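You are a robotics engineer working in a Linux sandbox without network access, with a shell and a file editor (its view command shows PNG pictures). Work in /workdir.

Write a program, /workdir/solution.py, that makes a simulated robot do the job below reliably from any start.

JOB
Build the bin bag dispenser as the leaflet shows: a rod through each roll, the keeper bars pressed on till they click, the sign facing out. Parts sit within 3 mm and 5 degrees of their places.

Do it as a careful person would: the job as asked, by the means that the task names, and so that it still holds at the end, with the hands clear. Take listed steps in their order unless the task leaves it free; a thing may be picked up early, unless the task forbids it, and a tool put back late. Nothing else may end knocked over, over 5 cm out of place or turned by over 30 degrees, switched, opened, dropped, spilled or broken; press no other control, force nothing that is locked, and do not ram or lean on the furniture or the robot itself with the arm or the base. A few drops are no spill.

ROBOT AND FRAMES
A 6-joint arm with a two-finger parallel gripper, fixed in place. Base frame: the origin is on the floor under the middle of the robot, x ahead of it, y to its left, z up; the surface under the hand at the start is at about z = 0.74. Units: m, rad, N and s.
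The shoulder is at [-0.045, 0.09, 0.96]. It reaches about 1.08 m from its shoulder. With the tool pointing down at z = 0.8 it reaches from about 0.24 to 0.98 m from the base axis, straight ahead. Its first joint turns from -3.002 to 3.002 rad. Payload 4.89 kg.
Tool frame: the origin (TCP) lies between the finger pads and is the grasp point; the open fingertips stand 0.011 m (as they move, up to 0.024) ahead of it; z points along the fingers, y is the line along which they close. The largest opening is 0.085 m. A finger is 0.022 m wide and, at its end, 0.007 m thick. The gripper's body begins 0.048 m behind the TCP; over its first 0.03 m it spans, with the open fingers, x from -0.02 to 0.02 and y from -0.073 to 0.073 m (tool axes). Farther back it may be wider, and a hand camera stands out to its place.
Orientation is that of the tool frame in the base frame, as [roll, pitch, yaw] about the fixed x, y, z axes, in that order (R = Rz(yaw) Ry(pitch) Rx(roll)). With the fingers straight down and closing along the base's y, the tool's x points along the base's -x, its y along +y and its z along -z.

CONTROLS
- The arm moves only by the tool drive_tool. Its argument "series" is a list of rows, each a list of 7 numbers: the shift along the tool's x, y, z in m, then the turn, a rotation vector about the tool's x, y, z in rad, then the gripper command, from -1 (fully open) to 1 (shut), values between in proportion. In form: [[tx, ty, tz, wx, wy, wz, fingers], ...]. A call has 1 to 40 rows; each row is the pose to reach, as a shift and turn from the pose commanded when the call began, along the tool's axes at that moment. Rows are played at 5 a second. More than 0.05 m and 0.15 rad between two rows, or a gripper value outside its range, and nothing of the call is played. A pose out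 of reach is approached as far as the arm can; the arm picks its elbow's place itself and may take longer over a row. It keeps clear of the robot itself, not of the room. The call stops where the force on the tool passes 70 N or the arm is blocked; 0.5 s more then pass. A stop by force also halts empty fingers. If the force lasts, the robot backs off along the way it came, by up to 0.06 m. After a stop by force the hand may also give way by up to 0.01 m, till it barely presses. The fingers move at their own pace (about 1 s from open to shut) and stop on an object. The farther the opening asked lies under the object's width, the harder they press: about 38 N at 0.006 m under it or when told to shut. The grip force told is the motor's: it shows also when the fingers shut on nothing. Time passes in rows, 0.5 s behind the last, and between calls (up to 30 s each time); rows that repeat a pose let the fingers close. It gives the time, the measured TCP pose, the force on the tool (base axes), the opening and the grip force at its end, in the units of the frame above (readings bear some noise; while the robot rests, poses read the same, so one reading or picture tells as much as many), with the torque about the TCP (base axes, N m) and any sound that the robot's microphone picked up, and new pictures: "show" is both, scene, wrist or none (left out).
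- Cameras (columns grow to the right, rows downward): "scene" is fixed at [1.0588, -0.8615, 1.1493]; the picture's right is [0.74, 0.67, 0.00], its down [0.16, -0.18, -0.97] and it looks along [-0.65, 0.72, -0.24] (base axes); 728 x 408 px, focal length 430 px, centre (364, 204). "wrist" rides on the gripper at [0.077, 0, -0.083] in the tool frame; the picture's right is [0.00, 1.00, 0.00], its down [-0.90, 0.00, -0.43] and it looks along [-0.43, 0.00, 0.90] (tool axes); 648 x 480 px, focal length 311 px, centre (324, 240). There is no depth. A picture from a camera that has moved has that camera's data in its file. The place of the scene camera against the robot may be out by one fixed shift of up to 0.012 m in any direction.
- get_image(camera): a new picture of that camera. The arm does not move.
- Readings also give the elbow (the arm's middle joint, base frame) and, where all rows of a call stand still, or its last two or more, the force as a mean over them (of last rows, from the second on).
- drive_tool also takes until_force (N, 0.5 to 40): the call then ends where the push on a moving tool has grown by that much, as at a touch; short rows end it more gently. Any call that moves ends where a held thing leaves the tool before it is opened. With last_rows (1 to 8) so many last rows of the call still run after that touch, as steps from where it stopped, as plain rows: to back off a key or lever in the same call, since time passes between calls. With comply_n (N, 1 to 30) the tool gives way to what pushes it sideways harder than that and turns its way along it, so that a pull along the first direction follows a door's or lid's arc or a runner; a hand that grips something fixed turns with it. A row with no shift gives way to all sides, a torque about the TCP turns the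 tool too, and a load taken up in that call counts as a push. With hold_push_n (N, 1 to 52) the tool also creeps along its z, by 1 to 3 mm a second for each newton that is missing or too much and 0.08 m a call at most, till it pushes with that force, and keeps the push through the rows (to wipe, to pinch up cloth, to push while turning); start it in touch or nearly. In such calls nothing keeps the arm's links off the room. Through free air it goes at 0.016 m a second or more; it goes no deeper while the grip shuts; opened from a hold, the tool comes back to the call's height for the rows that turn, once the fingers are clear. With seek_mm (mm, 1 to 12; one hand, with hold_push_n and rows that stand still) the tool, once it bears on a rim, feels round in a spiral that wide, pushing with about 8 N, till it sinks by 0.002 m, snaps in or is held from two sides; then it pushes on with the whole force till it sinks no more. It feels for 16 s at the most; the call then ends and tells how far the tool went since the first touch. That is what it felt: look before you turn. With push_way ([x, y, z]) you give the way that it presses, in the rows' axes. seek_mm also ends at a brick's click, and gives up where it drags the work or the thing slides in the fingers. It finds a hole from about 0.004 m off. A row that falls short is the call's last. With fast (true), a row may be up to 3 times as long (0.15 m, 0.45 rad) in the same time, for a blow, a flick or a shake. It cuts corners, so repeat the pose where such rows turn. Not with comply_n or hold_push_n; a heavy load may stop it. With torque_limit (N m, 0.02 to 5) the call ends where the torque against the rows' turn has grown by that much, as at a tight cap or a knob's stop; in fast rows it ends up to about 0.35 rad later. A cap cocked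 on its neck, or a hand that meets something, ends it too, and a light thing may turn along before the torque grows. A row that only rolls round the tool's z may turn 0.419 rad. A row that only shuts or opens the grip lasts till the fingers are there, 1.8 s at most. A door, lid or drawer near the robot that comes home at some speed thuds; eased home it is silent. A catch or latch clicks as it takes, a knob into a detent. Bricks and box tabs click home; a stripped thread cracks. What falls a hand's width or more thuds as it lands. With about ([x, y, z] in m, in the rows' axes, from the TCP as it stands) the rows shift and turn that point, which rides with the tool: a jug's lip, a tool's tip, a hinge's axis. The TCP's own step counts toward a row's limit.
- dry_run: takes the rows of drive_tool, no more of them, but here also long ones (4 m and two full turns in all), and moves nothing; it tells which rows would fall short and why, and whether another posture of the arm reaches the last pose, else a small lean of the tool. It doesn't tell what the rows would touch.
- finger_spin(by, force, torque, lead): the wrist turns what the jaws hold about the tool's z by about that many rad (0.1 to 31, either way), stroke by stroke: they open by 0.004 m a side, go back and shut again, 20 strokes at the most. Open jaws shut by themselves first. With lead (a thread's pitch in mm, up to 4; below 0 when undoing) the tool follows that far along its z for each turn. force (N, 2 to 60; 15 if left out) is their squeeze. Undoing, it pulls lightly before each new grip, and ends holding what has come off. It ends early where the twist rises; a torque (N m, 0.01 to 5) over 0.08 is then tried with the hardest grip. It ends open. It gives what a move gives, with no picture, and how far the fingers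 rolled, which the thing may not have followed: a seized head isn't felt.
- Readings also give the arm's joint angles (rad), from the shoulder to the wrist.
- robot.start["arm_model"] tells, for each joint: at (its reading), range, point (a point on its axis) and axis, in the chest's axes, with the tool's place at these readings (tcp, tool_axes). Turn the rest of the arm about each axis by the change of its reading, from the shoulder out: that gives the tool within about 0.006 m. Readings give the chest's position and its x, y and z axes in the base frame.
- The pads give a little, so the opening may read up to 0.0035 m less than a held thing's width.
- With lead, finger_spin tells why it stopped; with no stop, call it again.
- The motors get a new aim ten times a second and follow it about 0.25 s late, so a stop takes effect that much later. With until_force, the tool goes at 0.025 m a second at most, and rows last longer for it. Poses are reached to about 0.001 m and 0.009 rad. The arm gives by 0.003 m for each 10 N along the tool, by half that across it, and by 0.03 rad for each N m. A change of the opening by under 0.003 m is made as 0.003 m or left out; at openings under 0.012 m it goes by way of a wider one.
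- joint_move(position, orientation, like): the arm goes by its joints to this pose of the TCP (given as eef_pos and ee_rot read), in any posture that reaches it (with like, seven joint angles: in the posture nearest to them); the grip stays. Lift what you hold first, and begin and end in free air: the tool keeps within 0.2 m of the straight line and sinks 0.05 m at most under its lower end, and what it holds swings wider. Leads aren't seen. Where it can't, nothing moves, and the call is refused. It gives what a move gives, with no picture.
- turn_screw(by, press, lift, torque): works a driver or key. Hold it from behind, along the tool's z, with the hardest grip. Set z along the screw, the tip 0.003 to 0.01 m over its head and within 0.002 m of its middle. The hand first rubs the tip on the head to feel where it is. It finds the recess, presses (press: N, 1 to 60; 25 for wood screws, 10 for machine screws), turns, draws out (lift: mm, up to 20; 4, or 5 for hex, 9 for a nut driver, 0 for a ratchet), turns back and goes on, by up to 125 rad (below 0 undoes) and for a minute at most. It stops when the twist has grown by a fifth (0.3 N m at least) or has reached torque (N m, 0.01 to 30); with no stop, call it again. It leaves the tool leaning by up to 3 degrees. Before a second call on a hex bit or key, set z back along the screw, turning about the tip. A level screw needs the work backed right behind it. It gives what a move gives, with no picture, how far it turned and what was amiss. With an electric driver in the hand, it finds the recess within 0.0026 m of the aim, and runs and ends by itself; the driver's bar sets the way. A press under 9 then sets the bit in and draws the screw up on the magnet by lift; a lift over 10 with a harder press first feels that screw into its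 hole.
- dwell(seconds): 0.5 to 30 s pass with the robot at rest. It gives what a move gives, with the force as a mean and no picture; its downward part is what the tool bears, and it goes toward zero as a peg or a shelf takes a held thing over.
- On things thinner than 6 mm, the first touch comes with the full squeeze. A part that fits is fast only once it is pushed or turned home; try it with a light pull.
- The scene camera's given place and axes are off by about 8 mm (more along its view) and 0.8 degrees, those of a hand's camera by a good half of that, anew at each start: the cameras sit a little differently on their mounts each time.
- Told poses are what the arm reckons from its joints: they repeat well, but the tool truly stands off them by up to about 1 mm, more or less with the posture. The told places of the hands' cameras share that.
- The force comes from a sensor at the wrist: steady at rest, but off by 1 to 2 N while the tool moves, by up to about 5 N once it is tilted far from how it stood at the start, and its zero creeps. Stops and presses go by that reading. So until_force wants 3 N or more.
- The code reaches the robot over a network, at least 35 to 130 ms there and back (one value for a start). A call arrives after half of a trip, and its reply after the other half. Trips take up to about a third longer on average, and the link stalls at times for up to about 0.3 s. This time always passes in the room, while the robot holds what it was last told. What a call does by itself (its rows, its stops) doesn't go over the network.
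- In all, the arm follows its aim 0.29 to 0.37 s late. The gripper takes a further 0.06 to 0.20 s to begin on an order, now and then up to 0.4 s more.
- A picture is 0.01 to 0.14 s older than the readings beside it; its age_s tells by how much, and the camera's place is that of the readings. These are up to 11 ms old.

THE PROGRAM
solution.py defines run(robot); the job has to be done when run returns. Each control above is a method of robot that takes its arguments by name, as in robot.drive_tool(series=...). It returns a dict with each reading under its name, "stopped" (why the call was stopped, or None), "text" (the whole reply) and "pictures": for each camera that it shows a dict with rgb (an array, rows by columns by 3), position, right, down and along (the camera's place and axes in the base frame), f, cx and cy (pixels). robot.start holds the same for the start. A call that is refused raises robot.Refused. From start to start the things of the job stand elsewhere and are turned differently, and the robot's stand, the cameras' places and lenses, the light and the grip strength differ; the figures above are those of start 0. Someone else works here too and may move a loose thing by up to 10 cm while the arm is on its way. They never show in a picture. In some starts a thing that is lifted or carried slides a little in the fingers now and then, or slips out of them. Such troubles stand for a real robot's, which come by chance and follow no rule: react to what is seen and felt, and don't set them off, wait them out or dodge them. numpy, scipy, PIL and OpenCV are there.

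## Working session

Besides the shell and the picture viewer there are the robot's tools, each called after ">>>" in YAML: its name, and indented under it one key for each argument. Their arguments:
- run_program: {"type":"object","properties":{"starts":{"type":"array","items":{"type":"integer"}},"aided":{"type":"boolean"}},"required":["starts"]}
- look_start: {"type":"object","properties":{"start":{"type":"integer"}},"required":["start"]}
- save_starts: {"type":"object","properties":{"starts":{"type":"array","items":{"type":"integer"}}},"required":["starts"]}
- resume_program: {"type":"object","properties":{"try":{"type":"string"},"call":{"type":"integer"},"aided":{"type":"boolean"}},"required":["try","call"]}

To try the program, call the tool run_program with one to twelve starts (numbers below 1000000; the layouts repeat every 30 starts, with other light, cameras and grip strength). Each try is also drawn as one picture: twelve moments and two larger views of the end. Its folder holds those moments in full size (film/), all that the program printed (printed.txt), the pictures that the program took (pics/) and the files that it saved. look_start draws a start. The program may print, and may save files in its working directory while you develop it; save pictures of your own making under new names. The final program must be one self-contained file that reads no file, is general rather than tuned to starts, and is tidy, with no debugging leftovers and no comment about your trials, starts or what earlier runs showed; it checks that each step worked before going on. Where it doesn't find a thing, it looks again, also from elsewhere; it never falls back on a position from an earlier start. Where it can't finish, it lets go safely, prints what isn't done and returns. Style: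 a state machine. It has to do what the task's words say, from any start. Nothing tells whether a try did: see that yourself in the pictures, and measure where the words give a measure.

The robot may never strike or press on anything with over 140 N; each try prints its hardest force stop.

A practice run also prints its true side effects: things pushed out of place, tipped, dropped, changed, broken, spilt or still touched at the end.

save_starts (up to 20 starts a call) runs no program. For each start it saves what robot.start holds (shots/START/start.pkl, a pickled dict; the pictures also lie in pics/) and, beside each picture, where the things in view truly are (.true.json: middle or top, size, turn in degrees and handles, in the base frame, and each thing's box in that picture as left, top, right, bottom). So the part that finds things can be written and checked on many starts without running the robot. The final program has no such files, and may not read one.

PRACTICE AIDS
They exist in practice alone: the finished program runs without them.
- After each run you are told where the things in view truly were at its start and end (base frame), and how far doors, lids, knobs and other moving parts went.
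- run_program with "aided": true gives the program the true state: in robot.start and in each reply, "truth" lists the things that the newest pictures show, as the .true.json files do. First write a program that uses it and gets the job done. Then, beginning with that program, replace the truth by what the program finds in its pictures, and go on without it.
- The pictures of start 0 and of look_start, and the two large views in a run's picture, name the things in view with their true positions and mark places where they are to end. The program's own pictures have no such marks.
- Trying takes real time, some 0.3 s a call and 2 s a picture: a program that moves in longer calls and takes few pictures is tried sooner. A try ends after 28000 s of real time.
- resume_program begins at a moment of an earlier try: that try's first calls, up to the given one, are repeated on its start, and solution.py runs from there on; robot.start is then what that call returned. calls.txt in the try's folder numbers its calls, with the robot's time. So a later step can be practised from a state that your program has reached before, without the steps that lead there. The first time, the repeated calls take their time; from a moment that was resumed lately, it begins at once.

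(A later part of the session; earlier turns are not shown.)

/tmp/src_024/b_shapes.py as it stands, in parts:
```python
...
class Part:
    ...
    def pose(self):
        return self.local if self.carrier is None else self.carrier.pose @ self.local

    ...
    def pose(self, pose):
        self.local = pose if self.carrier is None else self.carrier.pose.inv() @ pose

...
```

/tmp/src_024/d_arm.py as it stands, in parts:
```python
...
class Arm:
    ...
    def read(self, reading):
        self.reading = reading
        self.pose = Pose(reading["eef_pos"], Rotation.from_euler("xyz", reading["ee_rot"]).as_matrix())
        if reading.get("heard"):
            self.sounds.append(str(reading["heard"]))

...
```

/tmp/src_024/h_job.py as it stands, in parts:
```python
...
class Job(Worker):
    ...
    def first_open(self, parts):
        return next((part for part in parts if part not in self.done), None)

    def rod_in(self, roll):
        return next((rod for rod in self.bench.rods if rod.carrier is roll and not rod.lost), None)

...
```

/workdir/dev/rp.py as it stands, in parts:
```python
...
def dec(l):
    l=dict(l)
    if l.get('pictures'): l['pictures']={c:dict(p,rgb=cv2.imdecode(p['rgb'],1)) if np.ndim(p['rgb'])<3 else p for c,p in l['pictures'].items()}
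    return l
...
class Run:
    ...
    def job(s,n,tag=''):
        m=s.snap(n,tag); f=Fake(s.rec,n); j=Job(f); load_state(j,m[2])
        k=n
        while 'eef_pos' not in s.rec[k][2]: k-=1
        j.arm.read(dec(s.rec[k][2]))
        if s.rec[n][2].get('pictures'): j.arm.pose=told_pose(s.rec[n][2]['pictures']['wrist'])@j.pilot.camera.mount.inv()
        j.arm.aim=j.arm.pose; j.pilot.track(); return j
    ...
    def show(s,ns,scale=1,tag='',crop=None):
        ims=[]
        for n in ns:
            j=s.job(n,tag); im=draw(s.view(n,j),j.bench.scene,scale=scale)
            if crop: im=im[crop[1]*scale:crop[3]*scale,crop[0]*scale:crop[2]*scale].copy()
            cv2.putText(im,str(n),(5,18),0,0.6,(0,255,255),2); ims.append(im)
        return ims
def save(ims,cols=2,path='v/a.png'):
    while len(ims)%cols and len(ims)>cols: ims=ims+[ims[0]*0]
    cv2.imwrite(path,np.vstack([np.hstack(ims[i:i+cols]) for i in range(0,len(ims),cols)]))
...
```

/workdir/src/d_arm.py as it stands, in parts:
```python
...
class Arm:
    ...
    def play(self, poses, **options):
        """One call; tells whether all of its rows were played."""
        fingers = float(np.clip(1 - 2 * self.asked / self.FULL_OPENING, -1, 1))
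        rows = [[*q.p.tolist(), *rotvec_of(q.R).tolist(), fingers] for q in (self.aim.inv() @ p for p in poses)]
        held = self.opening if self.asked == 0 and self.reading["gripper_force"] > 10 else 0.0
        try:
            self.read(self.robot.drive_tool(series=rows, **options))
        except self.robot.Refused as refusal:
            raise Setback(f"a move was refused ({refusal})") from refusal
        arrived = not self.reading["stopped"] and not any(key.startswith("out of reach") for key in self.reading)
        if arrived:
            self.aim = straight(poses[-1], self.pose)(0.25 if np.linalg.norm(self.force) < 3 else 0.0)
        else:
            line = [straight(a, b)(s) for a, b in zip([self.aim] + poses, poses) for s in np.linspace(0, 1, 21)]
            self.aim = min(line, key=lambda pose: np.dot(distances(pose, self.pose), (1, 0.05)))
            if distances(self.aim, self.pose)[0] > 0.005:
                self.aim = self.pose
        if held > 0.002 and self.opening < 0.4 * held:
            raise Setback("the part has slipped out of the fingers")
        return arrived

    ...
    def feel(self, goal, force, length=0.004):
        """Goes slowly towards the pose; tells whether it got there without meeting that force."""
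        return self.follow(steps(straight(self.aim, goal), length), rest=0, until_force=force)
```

```bash
cd /workdir; cat src/b_shapes.py
```

```text
# ---------------------------------------------------------------- what the parts look like

NOTHING, PALE, SLATE, WOOD, ORANGE, STEEL, WHITE, BLUE, GREEN, BLACK, BORE, BOARD, PRINT = range(13)

# Typical colour of each paint, with the table's grey at 1.
COLOURS = np.array([[1.0, 1.0, 1.0], [1.0, 1.0, 1.0], [0.42, 0.48, 0.55], [0.80, 0.55, 0.28],
                    [1.30, 0.62, 0.28], [1.05, 1.05, 1.05], [1.35, 1.35, 1.30], [0.20, 0.50, 1.00],
                    [0.32, 0.78, 0.30], [0.16, 0.16, 0.17], [0.15, 0.09, 0.05], [1.45, 1.45, 1.42],
                    [1.0, 1.0, 1.0]])

# The bands (from, to, softness) of lightness, redness and blueness in which each paint shows.
GREY = (-0.12, 0.14, 0.08), (-0.22, 0.15, 0.1)
BANDS = {PALE: ((0.6, 9, 0.15), *GREY),
         WHITE: ((0.7, 9, 0.2), *GREY),
         BOARD: ((1.12, 9, 0.2), *GREY),
         STEEL: ((-1, 9, 0.1), *GREY),
         SLATE: ((0.04, 0.78, 0.1), (-0.4, 0.03, 0.08), (-0.05, 0.38, 0.08)),
         WOOD: ((0.08, 1.3, 0.05), (0.17, 0.6, 0.08), (-1.2, -0.22, 0.1)),
         ORANGE: ((0.25, 9, 0.1), (0.52, 9, 0.14), (-9, -0.2, 0.1)),
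         BLUE: ((-1, 9, 0.1), (-9, -0.2, 0.1), (0.32, 9, 0.12)),
         GREEN: ((-1, 9, 0.1), (-9, -0.25, 0.1), (-9, -0.2, 0.1)),
         BLACK: ((-1, 0.5, 0.15), (-0.15, 0.18, 0.1), (-0.2, 0.2, 0.1)),
         BORE: ((-1, 0.45, 0.15), (-0.1, 9, 0.1))}
PLAIN_SLATE = (0.04, 1.1, 0.1), (-0.25, -0.035, 0.03), (0.0, 0.2, 0.04)

# How far the edges of each paint are told by tint alone, and not by lightness.
BY_TINT = np.array([{WOOD: 0.6, ORANGE: 0.95}.get(paint, 0.3) for paint in range(len(COLOURS))])

TABLE_Z = 0.74
FLOOR = 0.008            # thickness of the base
CHANNEL_X = 0.095        # the side plates stand this far from the base's middle
CHANNEL_TOP = 0.024
SIGN_SLOT_Y = -0.124
SIGN_SLOT_TOP = 0.018
PLATE_H = 0.066
NOTCH_PITCH = 0.072
NOTCH_FLOOR = 0.042
SIGN_H = 0.036
KEEPER_H = 0.0165
KEEPER_SKIRT = 0.008     # how far a keeper bar sinks over its plate
ROD_R, ROD_HALF = 0.006, 0.118
ROLL_R, ROLL_HALF, BORE_R = 0.0256, 0.082, 0.0105
RACK_FLOOR, RACK_PITCH, RIB_TOP = 0.006, 0.045, 0.020
CRADLE_Z = 0.0418        # height of the axis of a roll that lies between two ribs of the rack
REST_PITCH, REST_ROD_Z = 0.040, 0.020
ROD_Z = FLOOR + NOTCH_FLOOR + ROD_R
ROLL_SAG = BORE_R - ROD_R


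class Solid:
    """A convex outline (anticlockwise, in the two axes after `axis`) drawn out along `axis`, and scaled at its ends."""

    def __init__(self, outline, axis, lo, hi, paint, scales=(1, 1)):
        low, high = (np.roll(np.column_stack([np.full(len(outline), float(end)), np.multiply(outline, scale)]), axis, 1)
                     for end, scale in zip((lo, hi), scales))
        normals, along = np.cross(np.roll(low, -1, axis=0) - low, high - low), EYE[axis]
        normals /= np.linalg.norm(normals, axis=1, keepdims=True)
        self.paint = paint
        self.corners = np.vstack([low, high])
        self.normals = np.vstack([normals, along, -along])
        self.offsets = np.r_[(normals * low).sum(1), hi, -lo]
        self.edges = []
        for i, normal in enumerate(normals):
            j = (i + 1) % len(normals)
            self.edges += [(low[i], low[j], normal, -along), (high[i], high[j], normal, along),
                           (low[i], high[i], normals[i - 1], normal)]

    def entry(self, origin, rays):
        """Distance along each ray at which it enters (infinite where it misses), and the normal there."""
        rate = rays @ self.normals.T
        rate[np.abs(rate) < 1e-12] = 1e-12
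        t = (self.offsets - origin @ self.normals.T) / rate
        entries = np.where(rate < 0, t, -np.inf)
        enter, leave = entries.max(1), np.where(rate > 0, t, np.inf).min(1)
        return np.where((enter < leave) & (enter > 0), enter, np.inf), self.normals[entries.argmax(1)]

    def gap(self, points):
        return (points @ self.normals.T - self.offsets).max(1)


def box(x, y, z, paint):
    (x0, x1), (y0, y1) = sorted(x), sorted(y)
    return Solid([(x0, y0), (x1, y0), (x1, y1), (x0, y1)], 2, *z, paint)


def barrel(radius, lo, hi, paint, sides, axis=1, scales=(1, 1)):
    angles = 2 * np.pi * (np.arange(sides) + 0.5) / sides
    return Solid(radius * np.column_stack([np.cos(angles), np.sin(angles)]), axis, lo, hi, paint, scales)


def chamfered(radius, half, length, end_radius, paint, sides):
    scale = end_radius / radius
    return [barrel(radius, *span(half - length), paint, sides),
            barrel(radius, -half, length - half, paint, sides, scales=(scale, 1)),
            barrel(radius, half - length, half, paint, sides, scales=(1, scale))]


def span(half, middle=0.0):
    return middle - half, middle + half


class Shape:
    """Solids, with sample points along their edges. Long parts lie along their y axis."""

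    def __init__(self, solids):
        self.solids = solids
        self.corners = np.vstack([s.corners for s in solids])
        self.lo, self.hi = self.corners.min(0), self.corners.max(0)
        self.middle, self.half = (self.lo + self.hi) / 2, (self.hi - self.lo) / 2
        self.radius = np.linalg.norm(self.corners - self.middle, axis=1).max()
        rows = []
        for solid in solids:
            for a, b, face1, face2 in solid.edges:
                length = np.linalg.norm(b - a)
                if length < 0.0017:
                    continue
                count = 1 if length < 0.0035 else max(3, int(length / (0.003 if length < 0.04 else 0.006)))
                trim = min(0.0012 / length, 0.3)
                for s in trim + (1 - 2 * trim) * (np.arange(count) + 0.5) / count:
                    rows.append(np.r_[a + s * (b - a), (b - a) / length, face1, face2, solid.paint])
        rows = np.array(rows)
        self.points, self.tangents, self.face1, self.face2 = (rows[:, i:i + 3] for i in (0, 3, 6, 9))
        self.paints = rows[:, 12].astype(int)
        self.probes = np.vstack([self.corners, self.points, [s.corners.mean(0) for s in solids]])

    def gap(self, points, limit):
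        """How near the points come to this shape, as far as that is under `limit`."""
        points = points[((points > self.lo - limit) & (points < self.hi + limit)).all(1)]
        return min(limit, *(s.gap(points).min() for s in self.solids)) if len(points) else limit


def base_shape():
    solids = [box(span(0.112), span(0.124, -0.010), (0, FLOOR), PALE),
              box(span(0.0795), span(0.0063, SIGN_SLOT_Y), (FLOOR, SIGN_SLOT_TOP), SLATE)]
    solids += [box(span(0.0083, x), span(0.1094), (FLOOR, CHANNEL_TOP), SLATE) for x in span(CHANNEL_X)]
    return Shape(solids)


def plate_shape():
    half, foot, bevel, notch = 0.105, 0.002, 0.003, 0.0065
    body = [(foot - half, 0), (half - foot, 0), (half, foot), (half, NOTCH_FLOOR), (-half, NOTCH_FLOOR), (-half, foot)]
    cuts = [-half] + [y + s * notch for y in (-NOTCH_PITCH, 0, NOTCH_PITCH) for s in (-1, 1)] + [half]
    widths = [bevel] + [0.004] * 6 + [bevel]
    teeth = [[(a, NOTCH_FLOOR), (b, NOTCH_FLOOR), (b, PLATE_H - bevel), (b - wb, PLATE_H), (a + wa, PLATE_H),
              (a, PLATE_H - bevel)] for a, b, wa, wb in zip(cuts[::2], cuts[1::2], widths[::2], widths[1::2])]
    return Shape([Solid(outline, 0, *span(0.003), SLATE) for outline in [body] + teeth])


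def sign_shape():
    """The print is on the side towards -x, with its blue field towards -y."""
    return Shape([box(span(0.002), span(0.075), (0, SIGN_H), WHITE),
                  box((-0.00205, -0.002), span(0.0725), (0.002, SIGN_H - 0.002), PRINT)])


def rack_shape():
    solids = [box(span(0.063), span(0.085), (0, RACK_FLOOR), WOOD)]
    for x, slot in ((-RACK_PITCH, 0.0034), (0.0, 0.0034), (RACK_PITCH, 0.0024)):
        solids += [box((x + s * slot, x + s * (slot + 0.006)), span(0.06), (RACK_FLOOR, RIB_TOP), WOOD)
                   for s in (-1, 1)]
    return Shape(solids)


def rest_shape():
    solids = [box((0.05 * s, 0.06 * s), span(0.06), (0, 0.006), WOOD) for s in (-1, 1)]
    for y in span(0.066):
        solids.append(box(span(0.06), span(0.006, y), (0, REST_ROD_Z - ROD_R), WOOD))
        solids += [box((a * s, b * s), span(0.006, y), (REST_ROD_Z - ROD_R, 0.022), WOOD)
                   for a, b in ((0.007, 0.033), (0.047, 0.06)) for s in (-1, 1)]
    return Shape(solids)


def roll_shape(paint):
    return Shape(chamfered(ROLL_R, ROLL_HALF, 0.001, ROLL_R - 0.001, paint, 28) +
                 [barrel(0.0124, *span(ROLL_HALF + 1e-4), WOOD, 20), barrel(BORE_R, *span(ROLL_HALF + 2e-4), BORE, 20)])


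def rod_shape():
    return Shape(chamfered(ROD_R + 0.0001, ROD_HALF, 0.003, 0.0046, STEEL, 14))


def keeper_shape():
    return Shape([box(span(0.008), span(0.1095), (0, KEEPER_H), ORANGE)])


def leaflet_shape():
    """A board on a stand; its lower edge runs along x, and it leans back along y."""
    return Shape([Solid([(0, 0.002), (0.003, 0), (0.155, 0.263), (0.152, 0.265)], 0, *span(0.21), BOARD),
                  Solid([(0.01, 0), (0.15, 0), (0.15, 0.245)], 0, *span(0.15), PRINT)])


@lru_cache(None)
def hand_shape(millimetres):
    """Fingers, links, body and camera in the tool frame, at an opening of so many millimetres."""
    tip, inner = tips_ahead(millimetres / 1000), millimetres / 2000
    finger = [(inner, tip), (inner, tip - 0.057), (inner + 0.031, tip - 0.057), (inner + 0.031, tip - 0.047),
              (inner + 0.008, tip)]
    links = [(0.008, -0.095), (0.07, -0.095), (max(0.058, inner + 0.031), -0.065), (inner + 0.031, tip - 0.047),
             (inner + 0.004, tip - 0.04), (0.007, -0.075)]
    solids = []
    for outline, half in ((finger, 0.0115), (links, 0.02)):
        solids.append(Solid(outline, 0, *span(half), PRINT))
        solids.append(Solid([(-y, z) for y, z in reversed(outline)], 0, *span(half), PRINT))
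    solids.append(box(span(0.02), span(0.03), (-0.078, -0.05), PRINT))
    solids.append(barrel(0.042, -0.24, -0.078, PRINT, 12, axis=2))
    solids.append(box((0.04, 0.102), span(0.022), (-0.122, -0.082), PRINT))
    return Shape(solids)


def pads_shape(opening):
    """The dark rubber of the two pads in the tool frame, and the fingers behind it."""
    tip, inner = tips_ahead(opening), opening / 2 + 0.0002
    outline = [(tip - 0.034, -0.011), (tip - 0.004, -0.011), (tip, -0.006), (tip, 0.005), (tip - 0.004, 0.011),
               (tip - 0.034, 0.011)]
    solids = []
    for s in (-1, 1):
        solids += [Solid(outline, 1, *sorted((s * inner, s * (inner + 0.002))), BLACK),
                   Solid(outline, 1, *sorted((s * (inner + 0.002), s * (inner + 0.007))), PRINT),
                   box(span(0.02), (s * (inner - 0.01), s * (inner + 0.01)), (-0.06, tip - 0.034), PRINT)]
    return Shape(solids)


class Part:
    """A thing whose pose is kept relative to the thing that carries it.

    `width` is what the fingers span when they take it the usual way. When it is lost, its `berths` (where it last
    stood and where it was to go, each a carrier and a pose on it) and its `home` are the first places to look in.
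    """

    def __init__(self, name, shape, carrier=None, local=Pose(), width=0.0):
        self.name, self.shape, self.width = name, shape, width
        self.carrier, self.local = carrier, local
        self.round = shape is not None and len(shape.solids[0].corners) > 20
        self.lost, self.tumbled = False, False
        self.home, self.berths = (carrier, local), []

    @property
    def pose(self):
        return self.local if self.carrier is None else self.carrier.pose @ self.local

    @pose.setter
    def pose(self, pose):
        self.local = pose if self.carrier is None else self.carrier.pose.inv() @ pose

    @property
    def centre(self):
        return self.pose @ self.shape.middle

    @property
    def known(self):
        return not self.lost and (self.carrier is None or self.carrier.known)

    @property
    def threaded(self):
        return self.round and self.carrier.round

    @property
    def on_end(self):
        return abs(self.pose.R[2, 1]) > 0.7

    def flipped(self, *rotvec):
        """The pose after a turn about its own middle and axes."""
        return self.pose @ Pose(self.shape.middle, turn(rotvec)) @ Pose(-self.shape.middle)

    def width_along(self, way):
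        """How thick it is along this one of its own directions."""
        return self.width if self.round else 2 * self.shape.half[np.abs(way).argmax()]

    def put_on(self, carrier, pose=None):
        self.carrier, self.pose = carrier, pose or self.pose

    def goes_with(self, other):
        return self is other or (self.carrier is not None and self.carrier.goes_with(other))

    def gap(self, other, limit):
        """How near two parts come, as far as that is under `limit`."""
        there = other.pose.inv() @ self.pose
        if np.linalg.norm(there @ self.shape.middle - other.shape.middle) > self.shape.radius + other.shape.radius + limit:
            return limit
        return min(other.shape.gap(there @ self.shape.probes, limit), self.shape.gap(there.inv() @ other.shape.probes, limit))


def cast(parts, origin, rays):
    """Distance to, paint of and normal of what each ray meets first."""
    depth, paint, facing = np.full(len(rays), np.inf), np.full(len(rays), NOTHING), np.zeros((len(rays), 3))
    origin = np.broadcast_to(origin, rays.shape)
    for part in parts:
        pose = part.pose
        start, way = pose.inv() @ origin, rays @ pose.R
        near = np.flatnonzero(np.linalg.norm(np.cross(part.shape.middle - start, way), axis=1) < part.shape.radius)
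        for solid in part.shape.solids if len(near) else ():
            t, normal = solid.entry(start[near], way[near])
            first = t < depth[near]
            hit = near[first]
            depth[hit], paint[hit], facing[hit] = t[first], solid.paint, normal[first] @ pose.R.T
    return depth, paint, facing
```

```bash
cd /workdir; cat > /tmp/t1.py <<'E'
exec(open('dev/rp.py').read())
r=Run('24_13')
ims=r.show([74],2,'seen side')+r.show([74],2,'seated')
save([im[100:700,200:1100] for im in ims],1)
E
python /tmp/t1.py
```

```text
(no output)
```

View /workdir/v/a.png

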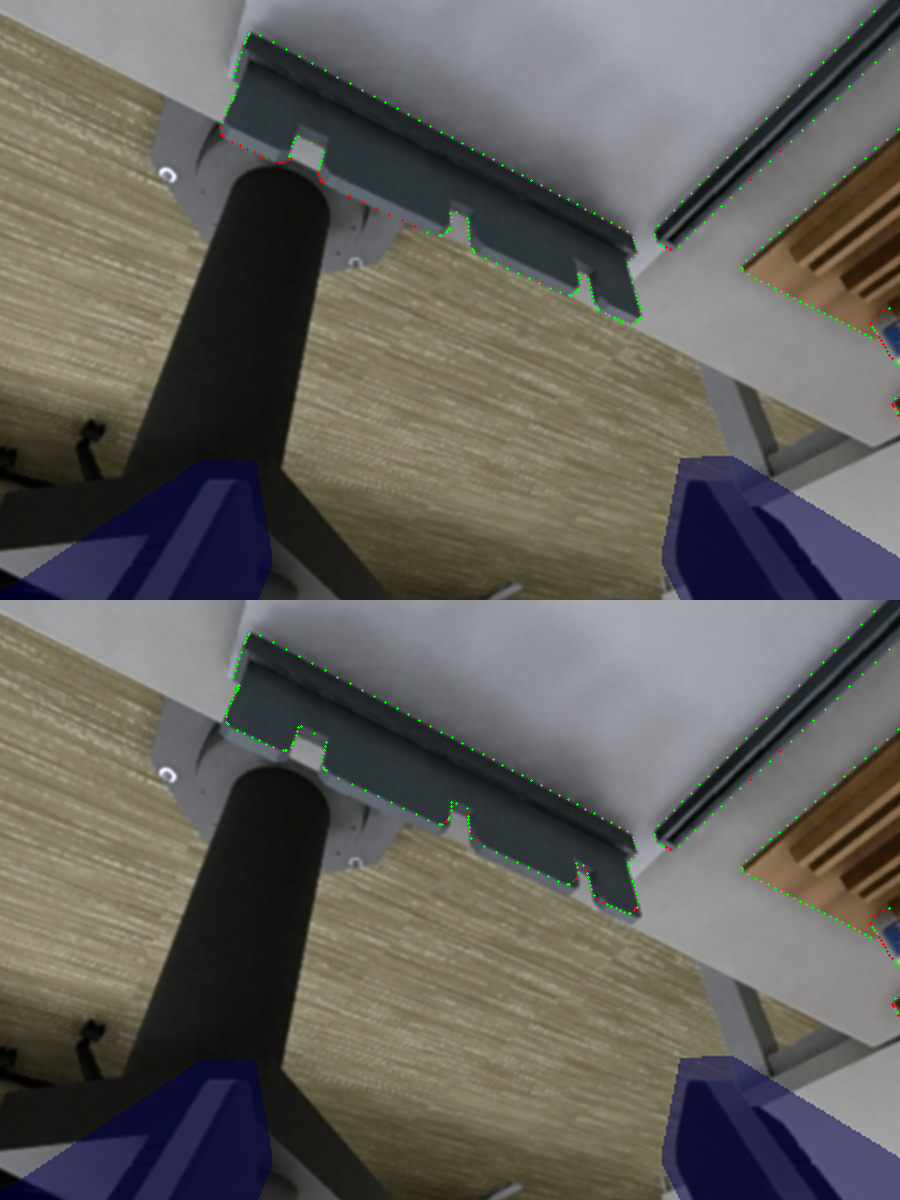

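```bash
cd /workdir; for s in 8 12 15 16; do echo "--- $s"; grep -B7 -E "does not slide" runs/024_start$s/log.txt | cut -c1-140 | sed 's/STOP stopped in row \([0-9]*\).*/TOUCH \1/' | tail -17; done
```

```text
--- 8
  seen#259 plate rack True 98/97/85 err [0.4, -0.0, -0.7] tilt 0
  seen#259 green roll True 100/97/99 err [-0.2, 0.3, -0.9] tilt 90
    .260 t=587.5 26r  [0.4272, 0.0085, 0.8309] F[-0.1, 0.4, 0.9] o=0.0
    .261 t=590.4 11r 4 [0.4269, 0.0082, 0.7907] F[0.8, 0.1, 0.3] o=0.0
    .262 t=595.5 22r 8 [0.4795, 0.0735, 0.7906] F[0.4, -0.7, 0.0] o=0.0
  seen#263 green roll False 43/68/99 err [-0.9, -1.7, -0.9] tilt 90
  seen#263 green roll False 43/68/99 err [-0.9, -1.7, -0.9] tilt 90
!! the rod does not slide through the green roll
--- 12
  seen#317 plate rack True 73/100/88 err [-0.5, -1.8, 1.5] tilt 0
  seen#317 black roll True 100/100/88 err [-0.1, -0.9, 1.3] tilt 90
    .318 t=749.6 11r  [0.6764, 0.3971, 0.8329] F[0.3, -0.6, 0.7] o=0.0
    .319 t=752.3 10r 4 [0.677, 0.3975, 0.7927] F[0.2, -0.6, 0.3] o=0.0
    .320 t=757.5 22r 8 [0.6085, 0.349, 0.7932] F[-0.1, -0.1, 0.0] o=0.0
  seen#321 black roll False 42/55/90 err [0.6, -0.2, 1.3] tilt 90
  seen#321 black roll False 42/57/90 err [0.6, -0.2, 1.3] tilt 90
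!! the rod does not slide through the black roll
--
  seen#326 plate rack True 76/100/89 err [-0.4, -1.9, 1.5] tilt 0
  seen#326 black roll True 98/100/88 err [-0.0, -1.0, 1.3] tilt 90
    .327 t=768.2 10r  [0.6285, 0.3635, 0.8331] F[-0.6, -0.4, 0.8] o=0.0
    .328 t=771.2 11r 4 [0.6291, 0.3637, 0.7934] F[-0.8, 0.2, 0.7] o=0.0
    .329 t=773.3 7r 8 [0.608, 0.349, 0.7928] F[-0.2, 0.1, -0.9] o=0.0
  seen#330 black roll False 40/57/91 err [0.6, -0.3, 1.3] tilt 90
  seen#330 black roll False 40/57/91 err [0.6, -0.3, 1.3] tilt 90
!! the rod does not slide through the black roll
--- 15
    .158 t=321.7 27r  [0.495, 0.1006, 0.8321] F[0.0, -0.5, 0.1] o=0.0
    .159 t=324.3 10r 4 [0.4954, 0.1008, 0.7927] F[-0.4, -0.4, 0.1] o=0.0
    .160 t=329.2 21r 8 [0.5599, 0.1546, 0.7927] F[0.0, -1.1, 0.1] o=0.0
  seen#161 blue roll True 63/62/91 err [0.5, -0.8, 0.7] tilt 90
    .162 t=330.6 2r 8 [0.5644, 0.1585, 0.7927] F[-0.5, -1.1, -0.4] o=0.0
  seen#163 blue roll False 33/70/92 err [0.6, -0.6, 0.7] tilt 90
  seen#163 blue roll False 33/70/92 err [0.6, -0.6, 0.7] tilt 90
!! the rod does not slide through the blue roll
--
    .315 t=671.4 27r  [0.4941, 0.1001, 0.8325] F[-0.8, 0.1, -0.1] o=0.0
    .316 t=674.3 11r 4 [0.4946, 0.1004, 0.7928] F[-1.1, -1.0, 0.2] o=0.0
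    .317 t=679.2 21r 8 [0.5586, 0.1541, 0.7927] F[-0.8, -1.0, 0.1] o=0.0
  seen#318 black roll True 55/62/86 err [0.6, -0.0, 0.7] tilt 90
    .319 t=680.6 2r 8 [0.5633, 0.1581, 0.7929] F[-0.6, -0.4, -0.2] o=0.0
  seen#320 black roll False 35/70/87 err [0.3, -0.2, 0.7] tilt 90
  seen#320 black roll False 42/70/87 err [0.3, -0.2, 0.7] tilt 90
!! the rod does not slide through the black roll
--- 16
  seen#115 plate rack True 100/100/83 err [1.1, 0.8, 0.7] tilt 0
  seen#115 blue roll True 100/97/96 err [1.2, 1.3, 0.5] tilt 90
    .116 t=247.8 27r  [0.4813, 0.1722, 0.8319] F[-0.8, -0.4, -0.1] o=0.0
    .117 t=250.5 10r 4 [0.4821, 0.1721, 0.7916] F[-0.8, -0.2, -0.1] o=0.0
    .118 t=255.6 22r 8 [0.5413, 0.2321, 0.7925] F[-1.7, 0.1, -0.7] o=0.0
  seen#119 blue roll False 38/71/95 err [0.5, -0.8, 0.5] tilt 90
  seen#119 blue roll False 38/70/95 err [0.5, -0.8, 0.5] tilt 90
!! the rod does not slide through the blue roll
--
  seen#202 plate rack True 94/100/83 err [1.1, 0.5, 0.7] tilt 0
  seen#202 green roll True 100/96/99 err [1.0, 0.2, 0.5] tilt 90
    .203 t=439.1 27r  [0.4831, 0.1717, 0.8325] F[-0.5, 0.1, 0.3] o=0.0
    .204 t=442.1 11r 4 [0.4827, 0.1714, 0.7923] F[-1.3, 0.4, -0.1] o=0.0
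    .205 t=447.1 22r 8 [0.5422, 0.2314, 0.7921] F[-2.2, 0.2, -0.2] o=0.0
  seen#206 green roll False 36/66/98 err [0.8, -0.7, 0.5] tilt 90
  seen#206 green roll False 36/65/98 err [0.8, -0.8, 0.5] tilt 90
!! the rod does not slide through the green roll
```

```bash
cd /workdir; cat > /tmp/t1.py <<'E'
exec(open('dev/rp.py').read())
ims=[]
for rr,n in (('24_8',263),('24_12',321),('24_15',163),('24_16',119)):
    r=Run(rr); ims+=r.show([n],1,'seen')
save(ims,2)
E
python /tmp/t1.py
```

```text
(no output)
```

View /workdir/v/a.png

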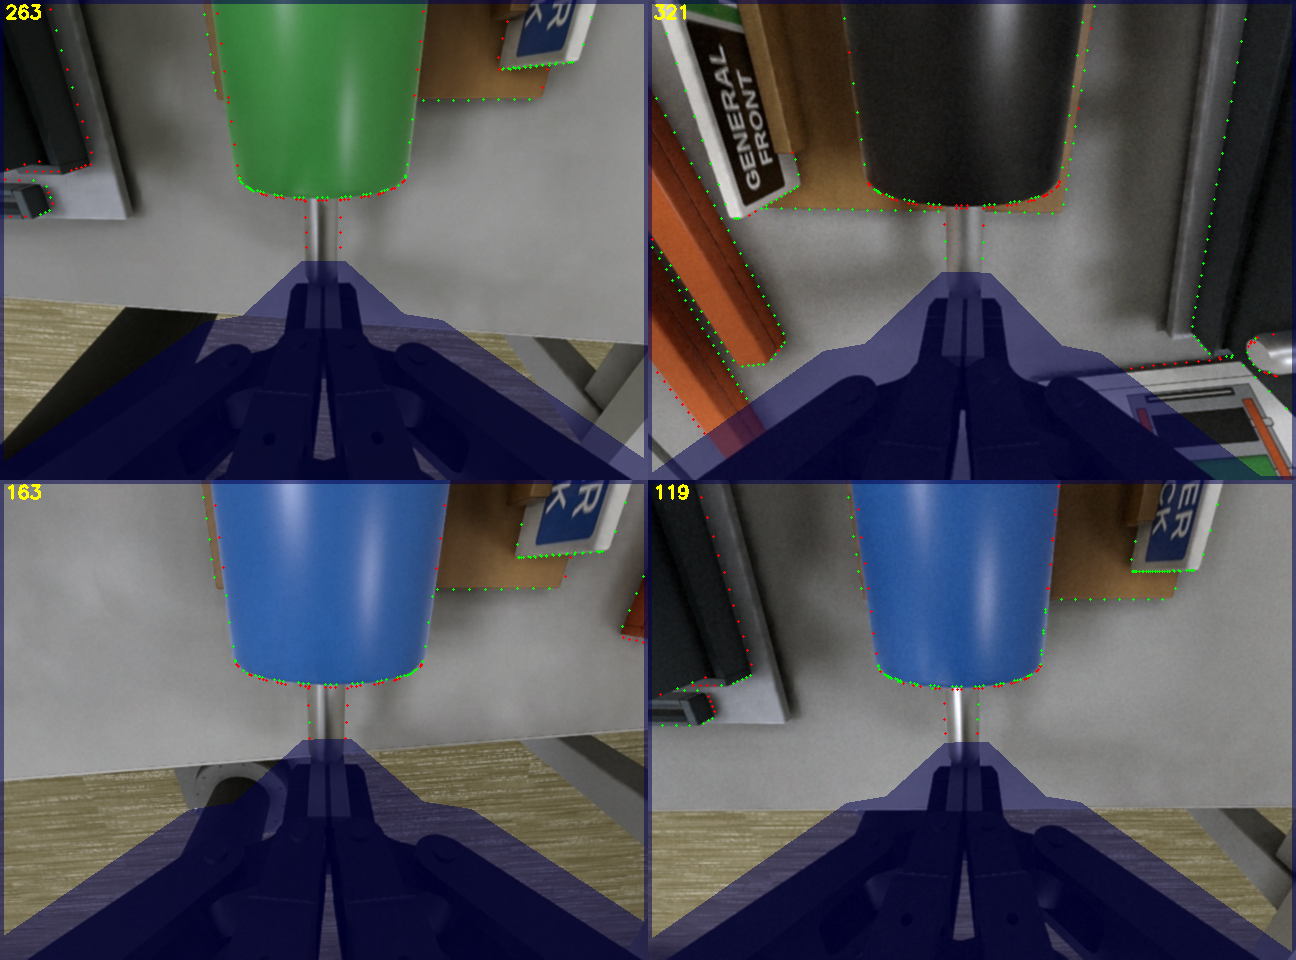

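```bash
cd /workdir; cat > /tmp/t2.py <<'E'
exec(open('dev/rp.py').read())
for s in (8,9,12,15,16):
    r=Run(f'24_{s}')
    for n,tag,st in r.models:
        if tag!='== HANG': continue
        j=r.job(n,tag); roll=j.first_open(j.bench.rolls); rod=j.rod_in(roll)
        k=n
        while not (r.rec[k][0]=='drive_tool' and r.rec[k][1].get('until_force')==8): k-=1
        tcp=np.array(r.rec[k][2]['eef_pos']); d=roll.pose.R[:,1]*np.sign((roll.centre-tcp)@roll.pose.R[:,1])
        k=n
        while not r.rec[k][2].get('pictures'): k+=1
        ts=r.rec[k][2]['truth']
        tr=min((np.array(t['centre']) for t in ts if t['name']=='rod'),key=lambda c:np.linalg.norm(c-rod.centre))
        tl=min((np.array(t['centre']) for t in ts if 'roll' in t['name']),key=lambda c:np.linalg.norm(c-roll.centre))
        j2=r.job(k,'seen')
        print(s,n,'true rod-roll %.1f model %.1f | rod err %.1f roll err %.1f far-view roll err %.1f'%tuple(1000*np.array([(tr-tl)@d,(rod.centre-roll.centre)@d,(rod.centre-tr)@d,(roll.centre-tl)@d,(j2.bench.rolls[j.bench.rolls.index(roll)].centre-tl)@d])),'tablez %.1f'%((j.bench.table.pose.p[2]-0.74)*1000))
E
python /tmp/t2.py; ALL=1 dev/lg 24_8 440 500 | cut -c1-150
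```

```text
8 146 true rod-roll -2.0 model -1.0 | rod err -1.2 roll err -2.3 far-view roll err -0.4 tablez -0.7
8 168 true rod-roll -2.2 model -1.0 | rod err 1.3 roll err 0.1 far-view roll err 0.1 tablez -0.7
8 190 true rod-roll -2.2 model -1.0 | rod err 1.2 roll err -0.0 far-view roll err -0.0 tablez -0.7
8 277 true rod-roll -1.4 model -0.8 | rod err -1.7 roll err -2.4 far-view roll err -0.5 tablez -0.7
8 379 true rod-roll -2.0 model -1.1 | rod err -0.9 roll err -1.8 far-view roll err 0.2 tablez -0.7
9 124 true rod-roll -1.4 model -0.5 | rod err -0.9 roll err -1.9 far-view roll err -0.0 tablez 0.4
9 202 true rod-roll -2.2 model -1.0 | rod err -0.4 roll err -1.6 far-view roll err -0.1 tablez 0.4
9 280 true rod-roll -0.8 model -0.6 | rod err -1.0 roll err -1.2 far-view roll err 0.3 tablez 0.4
12 125 true rod-roll 0.0 model 0.1 | rod err 0.9 roll err 0.7 far-view roll err 1.2 tablez 1.5
12 203 true rod-roll 0.8 model 0.2 | rod err 0.4 roll err 1.1 far-view roll err 1.6 tablez 1.5
12 225 true rod-roll -0.0 model -0.2 | rod err 0.2 roll err 0.4 far-view roll err 0.4 tablez 1.5
12 247 true rod-roll -0.7 model -0.2 | rod err 1.0 roll err 0.5 far-view roll err 0.5 tablez 1.5
12 344 true rod-roll -0.6 model -0.1 | rod err 0.9 roll err 0.5 far-view roll err 1.1 tablez 1.5
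15 166 true rod-roll -0.8 model 0.4 | rod err 0.4 roll err -0.8 far-view roll err -0.6 tablez 0.9
15 245 true rod-roll 0.0 model -0.1 | rod err -0.4 roll err -0.3 far-view roll err -0.5 tablez 0.9
15 323 true rod-roll 0.6 model 0.2 | rod err -0.5 roll err -0.0 far-view roll err -0.0 tablez 0.9
16 133 true rod-roll 0.0 model 1.0 | rod err 0.6 roll err -0.3 far-view roll err 0.7 tablez 0.7
16 220 true rod-roll 0.0 model 1.0 | rod err 0.2 roll err -0.8 far-view roll err 0.2 tablez 0.7
16 298 true rod-roll -0.7 model 0.4 | rod err 0.8 roll err -0.3 far-view roll err 0.4 tablez 0.7
    .440 t=981.8 13r 30 [0.3369, 0.3586, 0.8342] F[-1.8, -2.4, 2.1] o=0.0161 heard:snap TOUCH 11
    .441 t=983.2 1r  [0.3373, 0.3601, 0.8342] F[1.0, -0.9, 0.4] o=0.0259
    .442 t=984.5 3r  [0.3372, 0.3598, 0.8637] F[0.5, -0.4, -0.2] o=0.0259
    .443 t=986.1 4r  [0.3368, 0.3597, 0.8939] F[0.8, -0.9, 0.0] o=0.0259
== SIGN 443 t 986.1 cpu 260
    .444 t=990.4 16r  [0.5823, 0.1937, 0.9699] F[2.2, 0.6, 1.5] o=0.0847
  seen#445 plate rack True 90/90/97 err [1.2, 0.5, -0.7] tilt 0
  seen#445 sign True 100/100/75 err [1.2, -0.3, -0.7] tilt 0
  blue 0.21
    .446 t=994.8 15r  [0.6292, 0.1546, 0.8568] F[0.9, -0.1, 0.8] o=0.0199
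  one#447 plate rack True [0.68, 0.94, 0.97] err [0.6, 0.4, -0.7] tilt 0
    .448 t=996.6 4r  [0.6292, 0.1547, 0.8261] F[0.7, -0.3, 0.7] o=0.0199
    .449 t=998.9 8r 7 [0.6305, 0.1541, 0.7964] F[0.7, 0.0, 0.8] o=0.0199
    .450 t=1000.4 1r  [0.6306, 0.1541, 0.7963] F[0.5, 0.1, 0.7] o=0.0038
    .451 t=1001.8 3r  [0.6293, 0.1547, 0.8257] F[0.9, -0.4, -0.3] o=0.0038
    .452 t=1003.3 4r  [0.6292, 0.1545, 0.856] F[0.8, 0.5, -0.1] o=0.0038
  load#453 sign 100/100/92 [0.1, -0.1, 33.1] pitch -0.1 slope -0.0 err [-0.4, 0.1, -1.5] tilt 2
    .454 t=1008.6 21r  [0.3488, 0.2291, 0.9095] F[0.6, 0.3, 0.1] o=0.0038
  load#455 sign 100/100/93 [-0.1, -0.1, 33.2] pitch -0.5 slope 0.6 err [0.3, 0.9, -0.6] tilt 0
  one#455 base True [0.65, 0.39, 0.86] err [-1.4, 0.1, -0.7] tilt 0
    .456 t=1011.5 5r  [0.3474, 0.2304, 0.8213] F[1.1, 0.3, 0.6] o=0.0038
  load#457 sign 100/100/91 [0.1, 0.1, 33.1] pitch -0.3 slope 0.3 err [-0.4, 0.2, -0.9] tilt 0
  one#457 base True [0.59, 0.55, 0.83] err [-1.2, 1.0, -0.7] tilt 0
    .458 t=1013.8 3r  [0.3486, 0.2316, 0.818] F[1.6, -0.3, 0.1] o=0.0038
    .459 t=1015.8 6r 5 [0.3474, 0.2308, 0.8067] F[-0.9, -1.8, 1.9] o=0.0038
    .460 t=1017.8 9r 3.5 [0.3468, 0.2318, 0.8065] F[1.1, -0.6, 0.7] o=0.0038 TOUCH 7
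    .461 t=1019.3 4r 8 [0.3498, 0.2296, 0.8048] F[-0.6, -2.7, 0.1] o=0.0038
    .462 t=1021.0 8r 12 [0.3495, 0.2295, 0.7984] F[-0.9, -0.9, 2.3] o=0.0038 TOUCH 6
  load#463 sign 100/100/92 [0.2, 0.0, 32.2] pitch 0.0 slope -0.2 err [-0.5, 0.2, 0.2] tilt 1
    .464 t=1022.9 1r  [0.3497, 0.2308, 0.7985] F[0.8, -0.1, 0.8] o=0.014
    .465 t=1024.3 3r  [0.3489, 0.2304, 0.8283] F[0.2, 0.1, -0.4] o=0.014
    .466 t=1025.8 4r  [0.3493, 0.2305, 0.8584] F[0.3, -0.3, 0.3] o=0.014
== SIGN 466 t 1025.8 cpu 264
    .467 t=1029.8 15r  [0.4402, 0.3348, 0.9298] F[0.7, 0.7, 1.1] o=0.0851
  seen#468 base True 61/100/65 err [0.4, -0.6, -0.7] tilt 0
  seen#468 sign False 100/31/32 err [-0.3, 0.3, -0.7] tilt 0
  seen#468 sign False 100/31/32 err [-0.3, 0.3, -0.7] tilt 0
    .469 t=1036.6 22r  [0.3615, 0.2933, 0.9715] F[1.8, 0.6, 0.7] o=0.0851
  seen#470 base True 63/0/69 err [0.8, -1.1, -0.7] tilt 0
  seen#470 sign False 100/50/23 err [-0.9, 0.9, -0.7] tilt 0
  seen#470 sign False 100/50/23 err [-0.9, 0.9, -0.7] tilt 0
!! the sign is not where it was
    .471 t=1040.6 9r  [0.293, 0.3011, 1.0636] F[2.6, 0.5, 0.8] o=0.0851
    .473 t=1045.0 17r  [0.4103, 0.3091, 1.0638] F[0.1, -0.6, 0.4] o=0.0851
    .475 t=1048.0 11r  [0.3916, 0.1492, 1.064] F[-0.5, -0.2, -0.3] o=0.0851
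    .477 t=1056.1 36r  [0.4156, 0.2726, 1.0638] F[0.3, 0.2, 0.6] o=0.0851
  fallen#478 sign True base [0.349 0.228 0.765] [-0.02  0.    1.  ] err [-0.7, -0.1, -0.7] tilt 0
== SIGN 478 t 1056.1 cpu 273
    .479 t=1069.1 33r  [0.3813, 0.3936, 0.8993] F[1.6, 1.8, 2.3] o=0.0851
  seen#480 base True 84/85/67 err [0.2, 0.1, -0.7] tilt 0
  seen#480 sign False 100/25/25 err [0.2, 0.7, -0.7] tilt 0
  seen#480 sign False 100/25/25 err [0.2, 0.6, -0.7] tilt 0
    .481 t=1073.5 10r  [0.5082, 0.2824, 0.8997] F[-0.6, 0.7, 0.3] o=0.0851
  seen#482 base True 60/85/37 err [0.7, -0.0, -0.7] tilt 0
  seen#482 sign False 100/40/23 err [0.1, 0.1, -0.7] tilt 0
  seen#482 sign False 100/40/23 err [0.1, 0.1, -0.7] tilt 0
!! the sign is not where it was
    .483 t=1076.8 3r  [0.508, 0.2825, 0.9294] F[-0.4, 1.1, 0.1] o=0.0851
    .484 t=1078.3 4r  [0.5082, 0.2825, 0.9596] F[-0.5, 0.8, 0.1] o=0.0851
    .485 t=1082.3 16r  [0.2942, 0.3016, 1.0643] F[2.5, 0.4, 0.7] o=0.0851
    .487 t=1086.6 17r  [0.4111, 0.3097, 1.0635] F[0.5, -0.6, 0.5] o=0.0851
    .489 t=1089.7 11r  [0.3929, 0.1495, 1.0639] F[0.0, -0.7, -0.3] o=0.0851
    .491 t=1097.8 36r  [0.4173, 0.2734, 1.0639] F[1.2, 0.1, 0.4] o=0.0851
  fallen#492 sign True base [0.349 0.229 0.765] [0.01 0.   1.  ] err [-0.2, 0.4, -0.7] tilt 0
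== SIGN 492 t 1097.8 cpu 283
    .493 t=1105.8 8r  [0.3615, 0.2913, 0.9707] F[1.8, 0.9, 1.6] o=0.0851
  seen#494 base True 72/0/69 err [0.8, -0.4, -0.7] tilt 0
  seen#494 sign False 100/40/19 err [-0.5, 0.7, -0.7] tilt 0
  seen#494 sign False 100/40/19 err [-0.5, 0.7, -0.7] tilt 0
    .495 t=1113.3 25r  [0.3805, 0.3945, 0.8993] F[2.5, 2.2, 2.0] o=0.0851
  seen#496 base True 88/83/57 err [0.2, 0.3, -0.7] tilt 0
  seen#496 sign False 100/25/25 err [0.1, 0.9, -0.7] tilt 0
  seen#496 sign False 100/25/25 err [0.1, 0.9, -0.7] tilt 0
!! the sign is not where it was
    .497 t=1116.3 3r  [0.3808, 0.3945, 0.9298] F[2.1, 1.8, 2.1] o=0.0851
    .498 t=1117.8 4r  [0.3805, 0.3944, 0.9592] F[1.8, 1.4, 1.2] o=0.0851
    .499 t=1122.7 20r  [0.2932, 0.3021, 1.0636] F[2.3, 0.5, 1.3] o=0.0851
```

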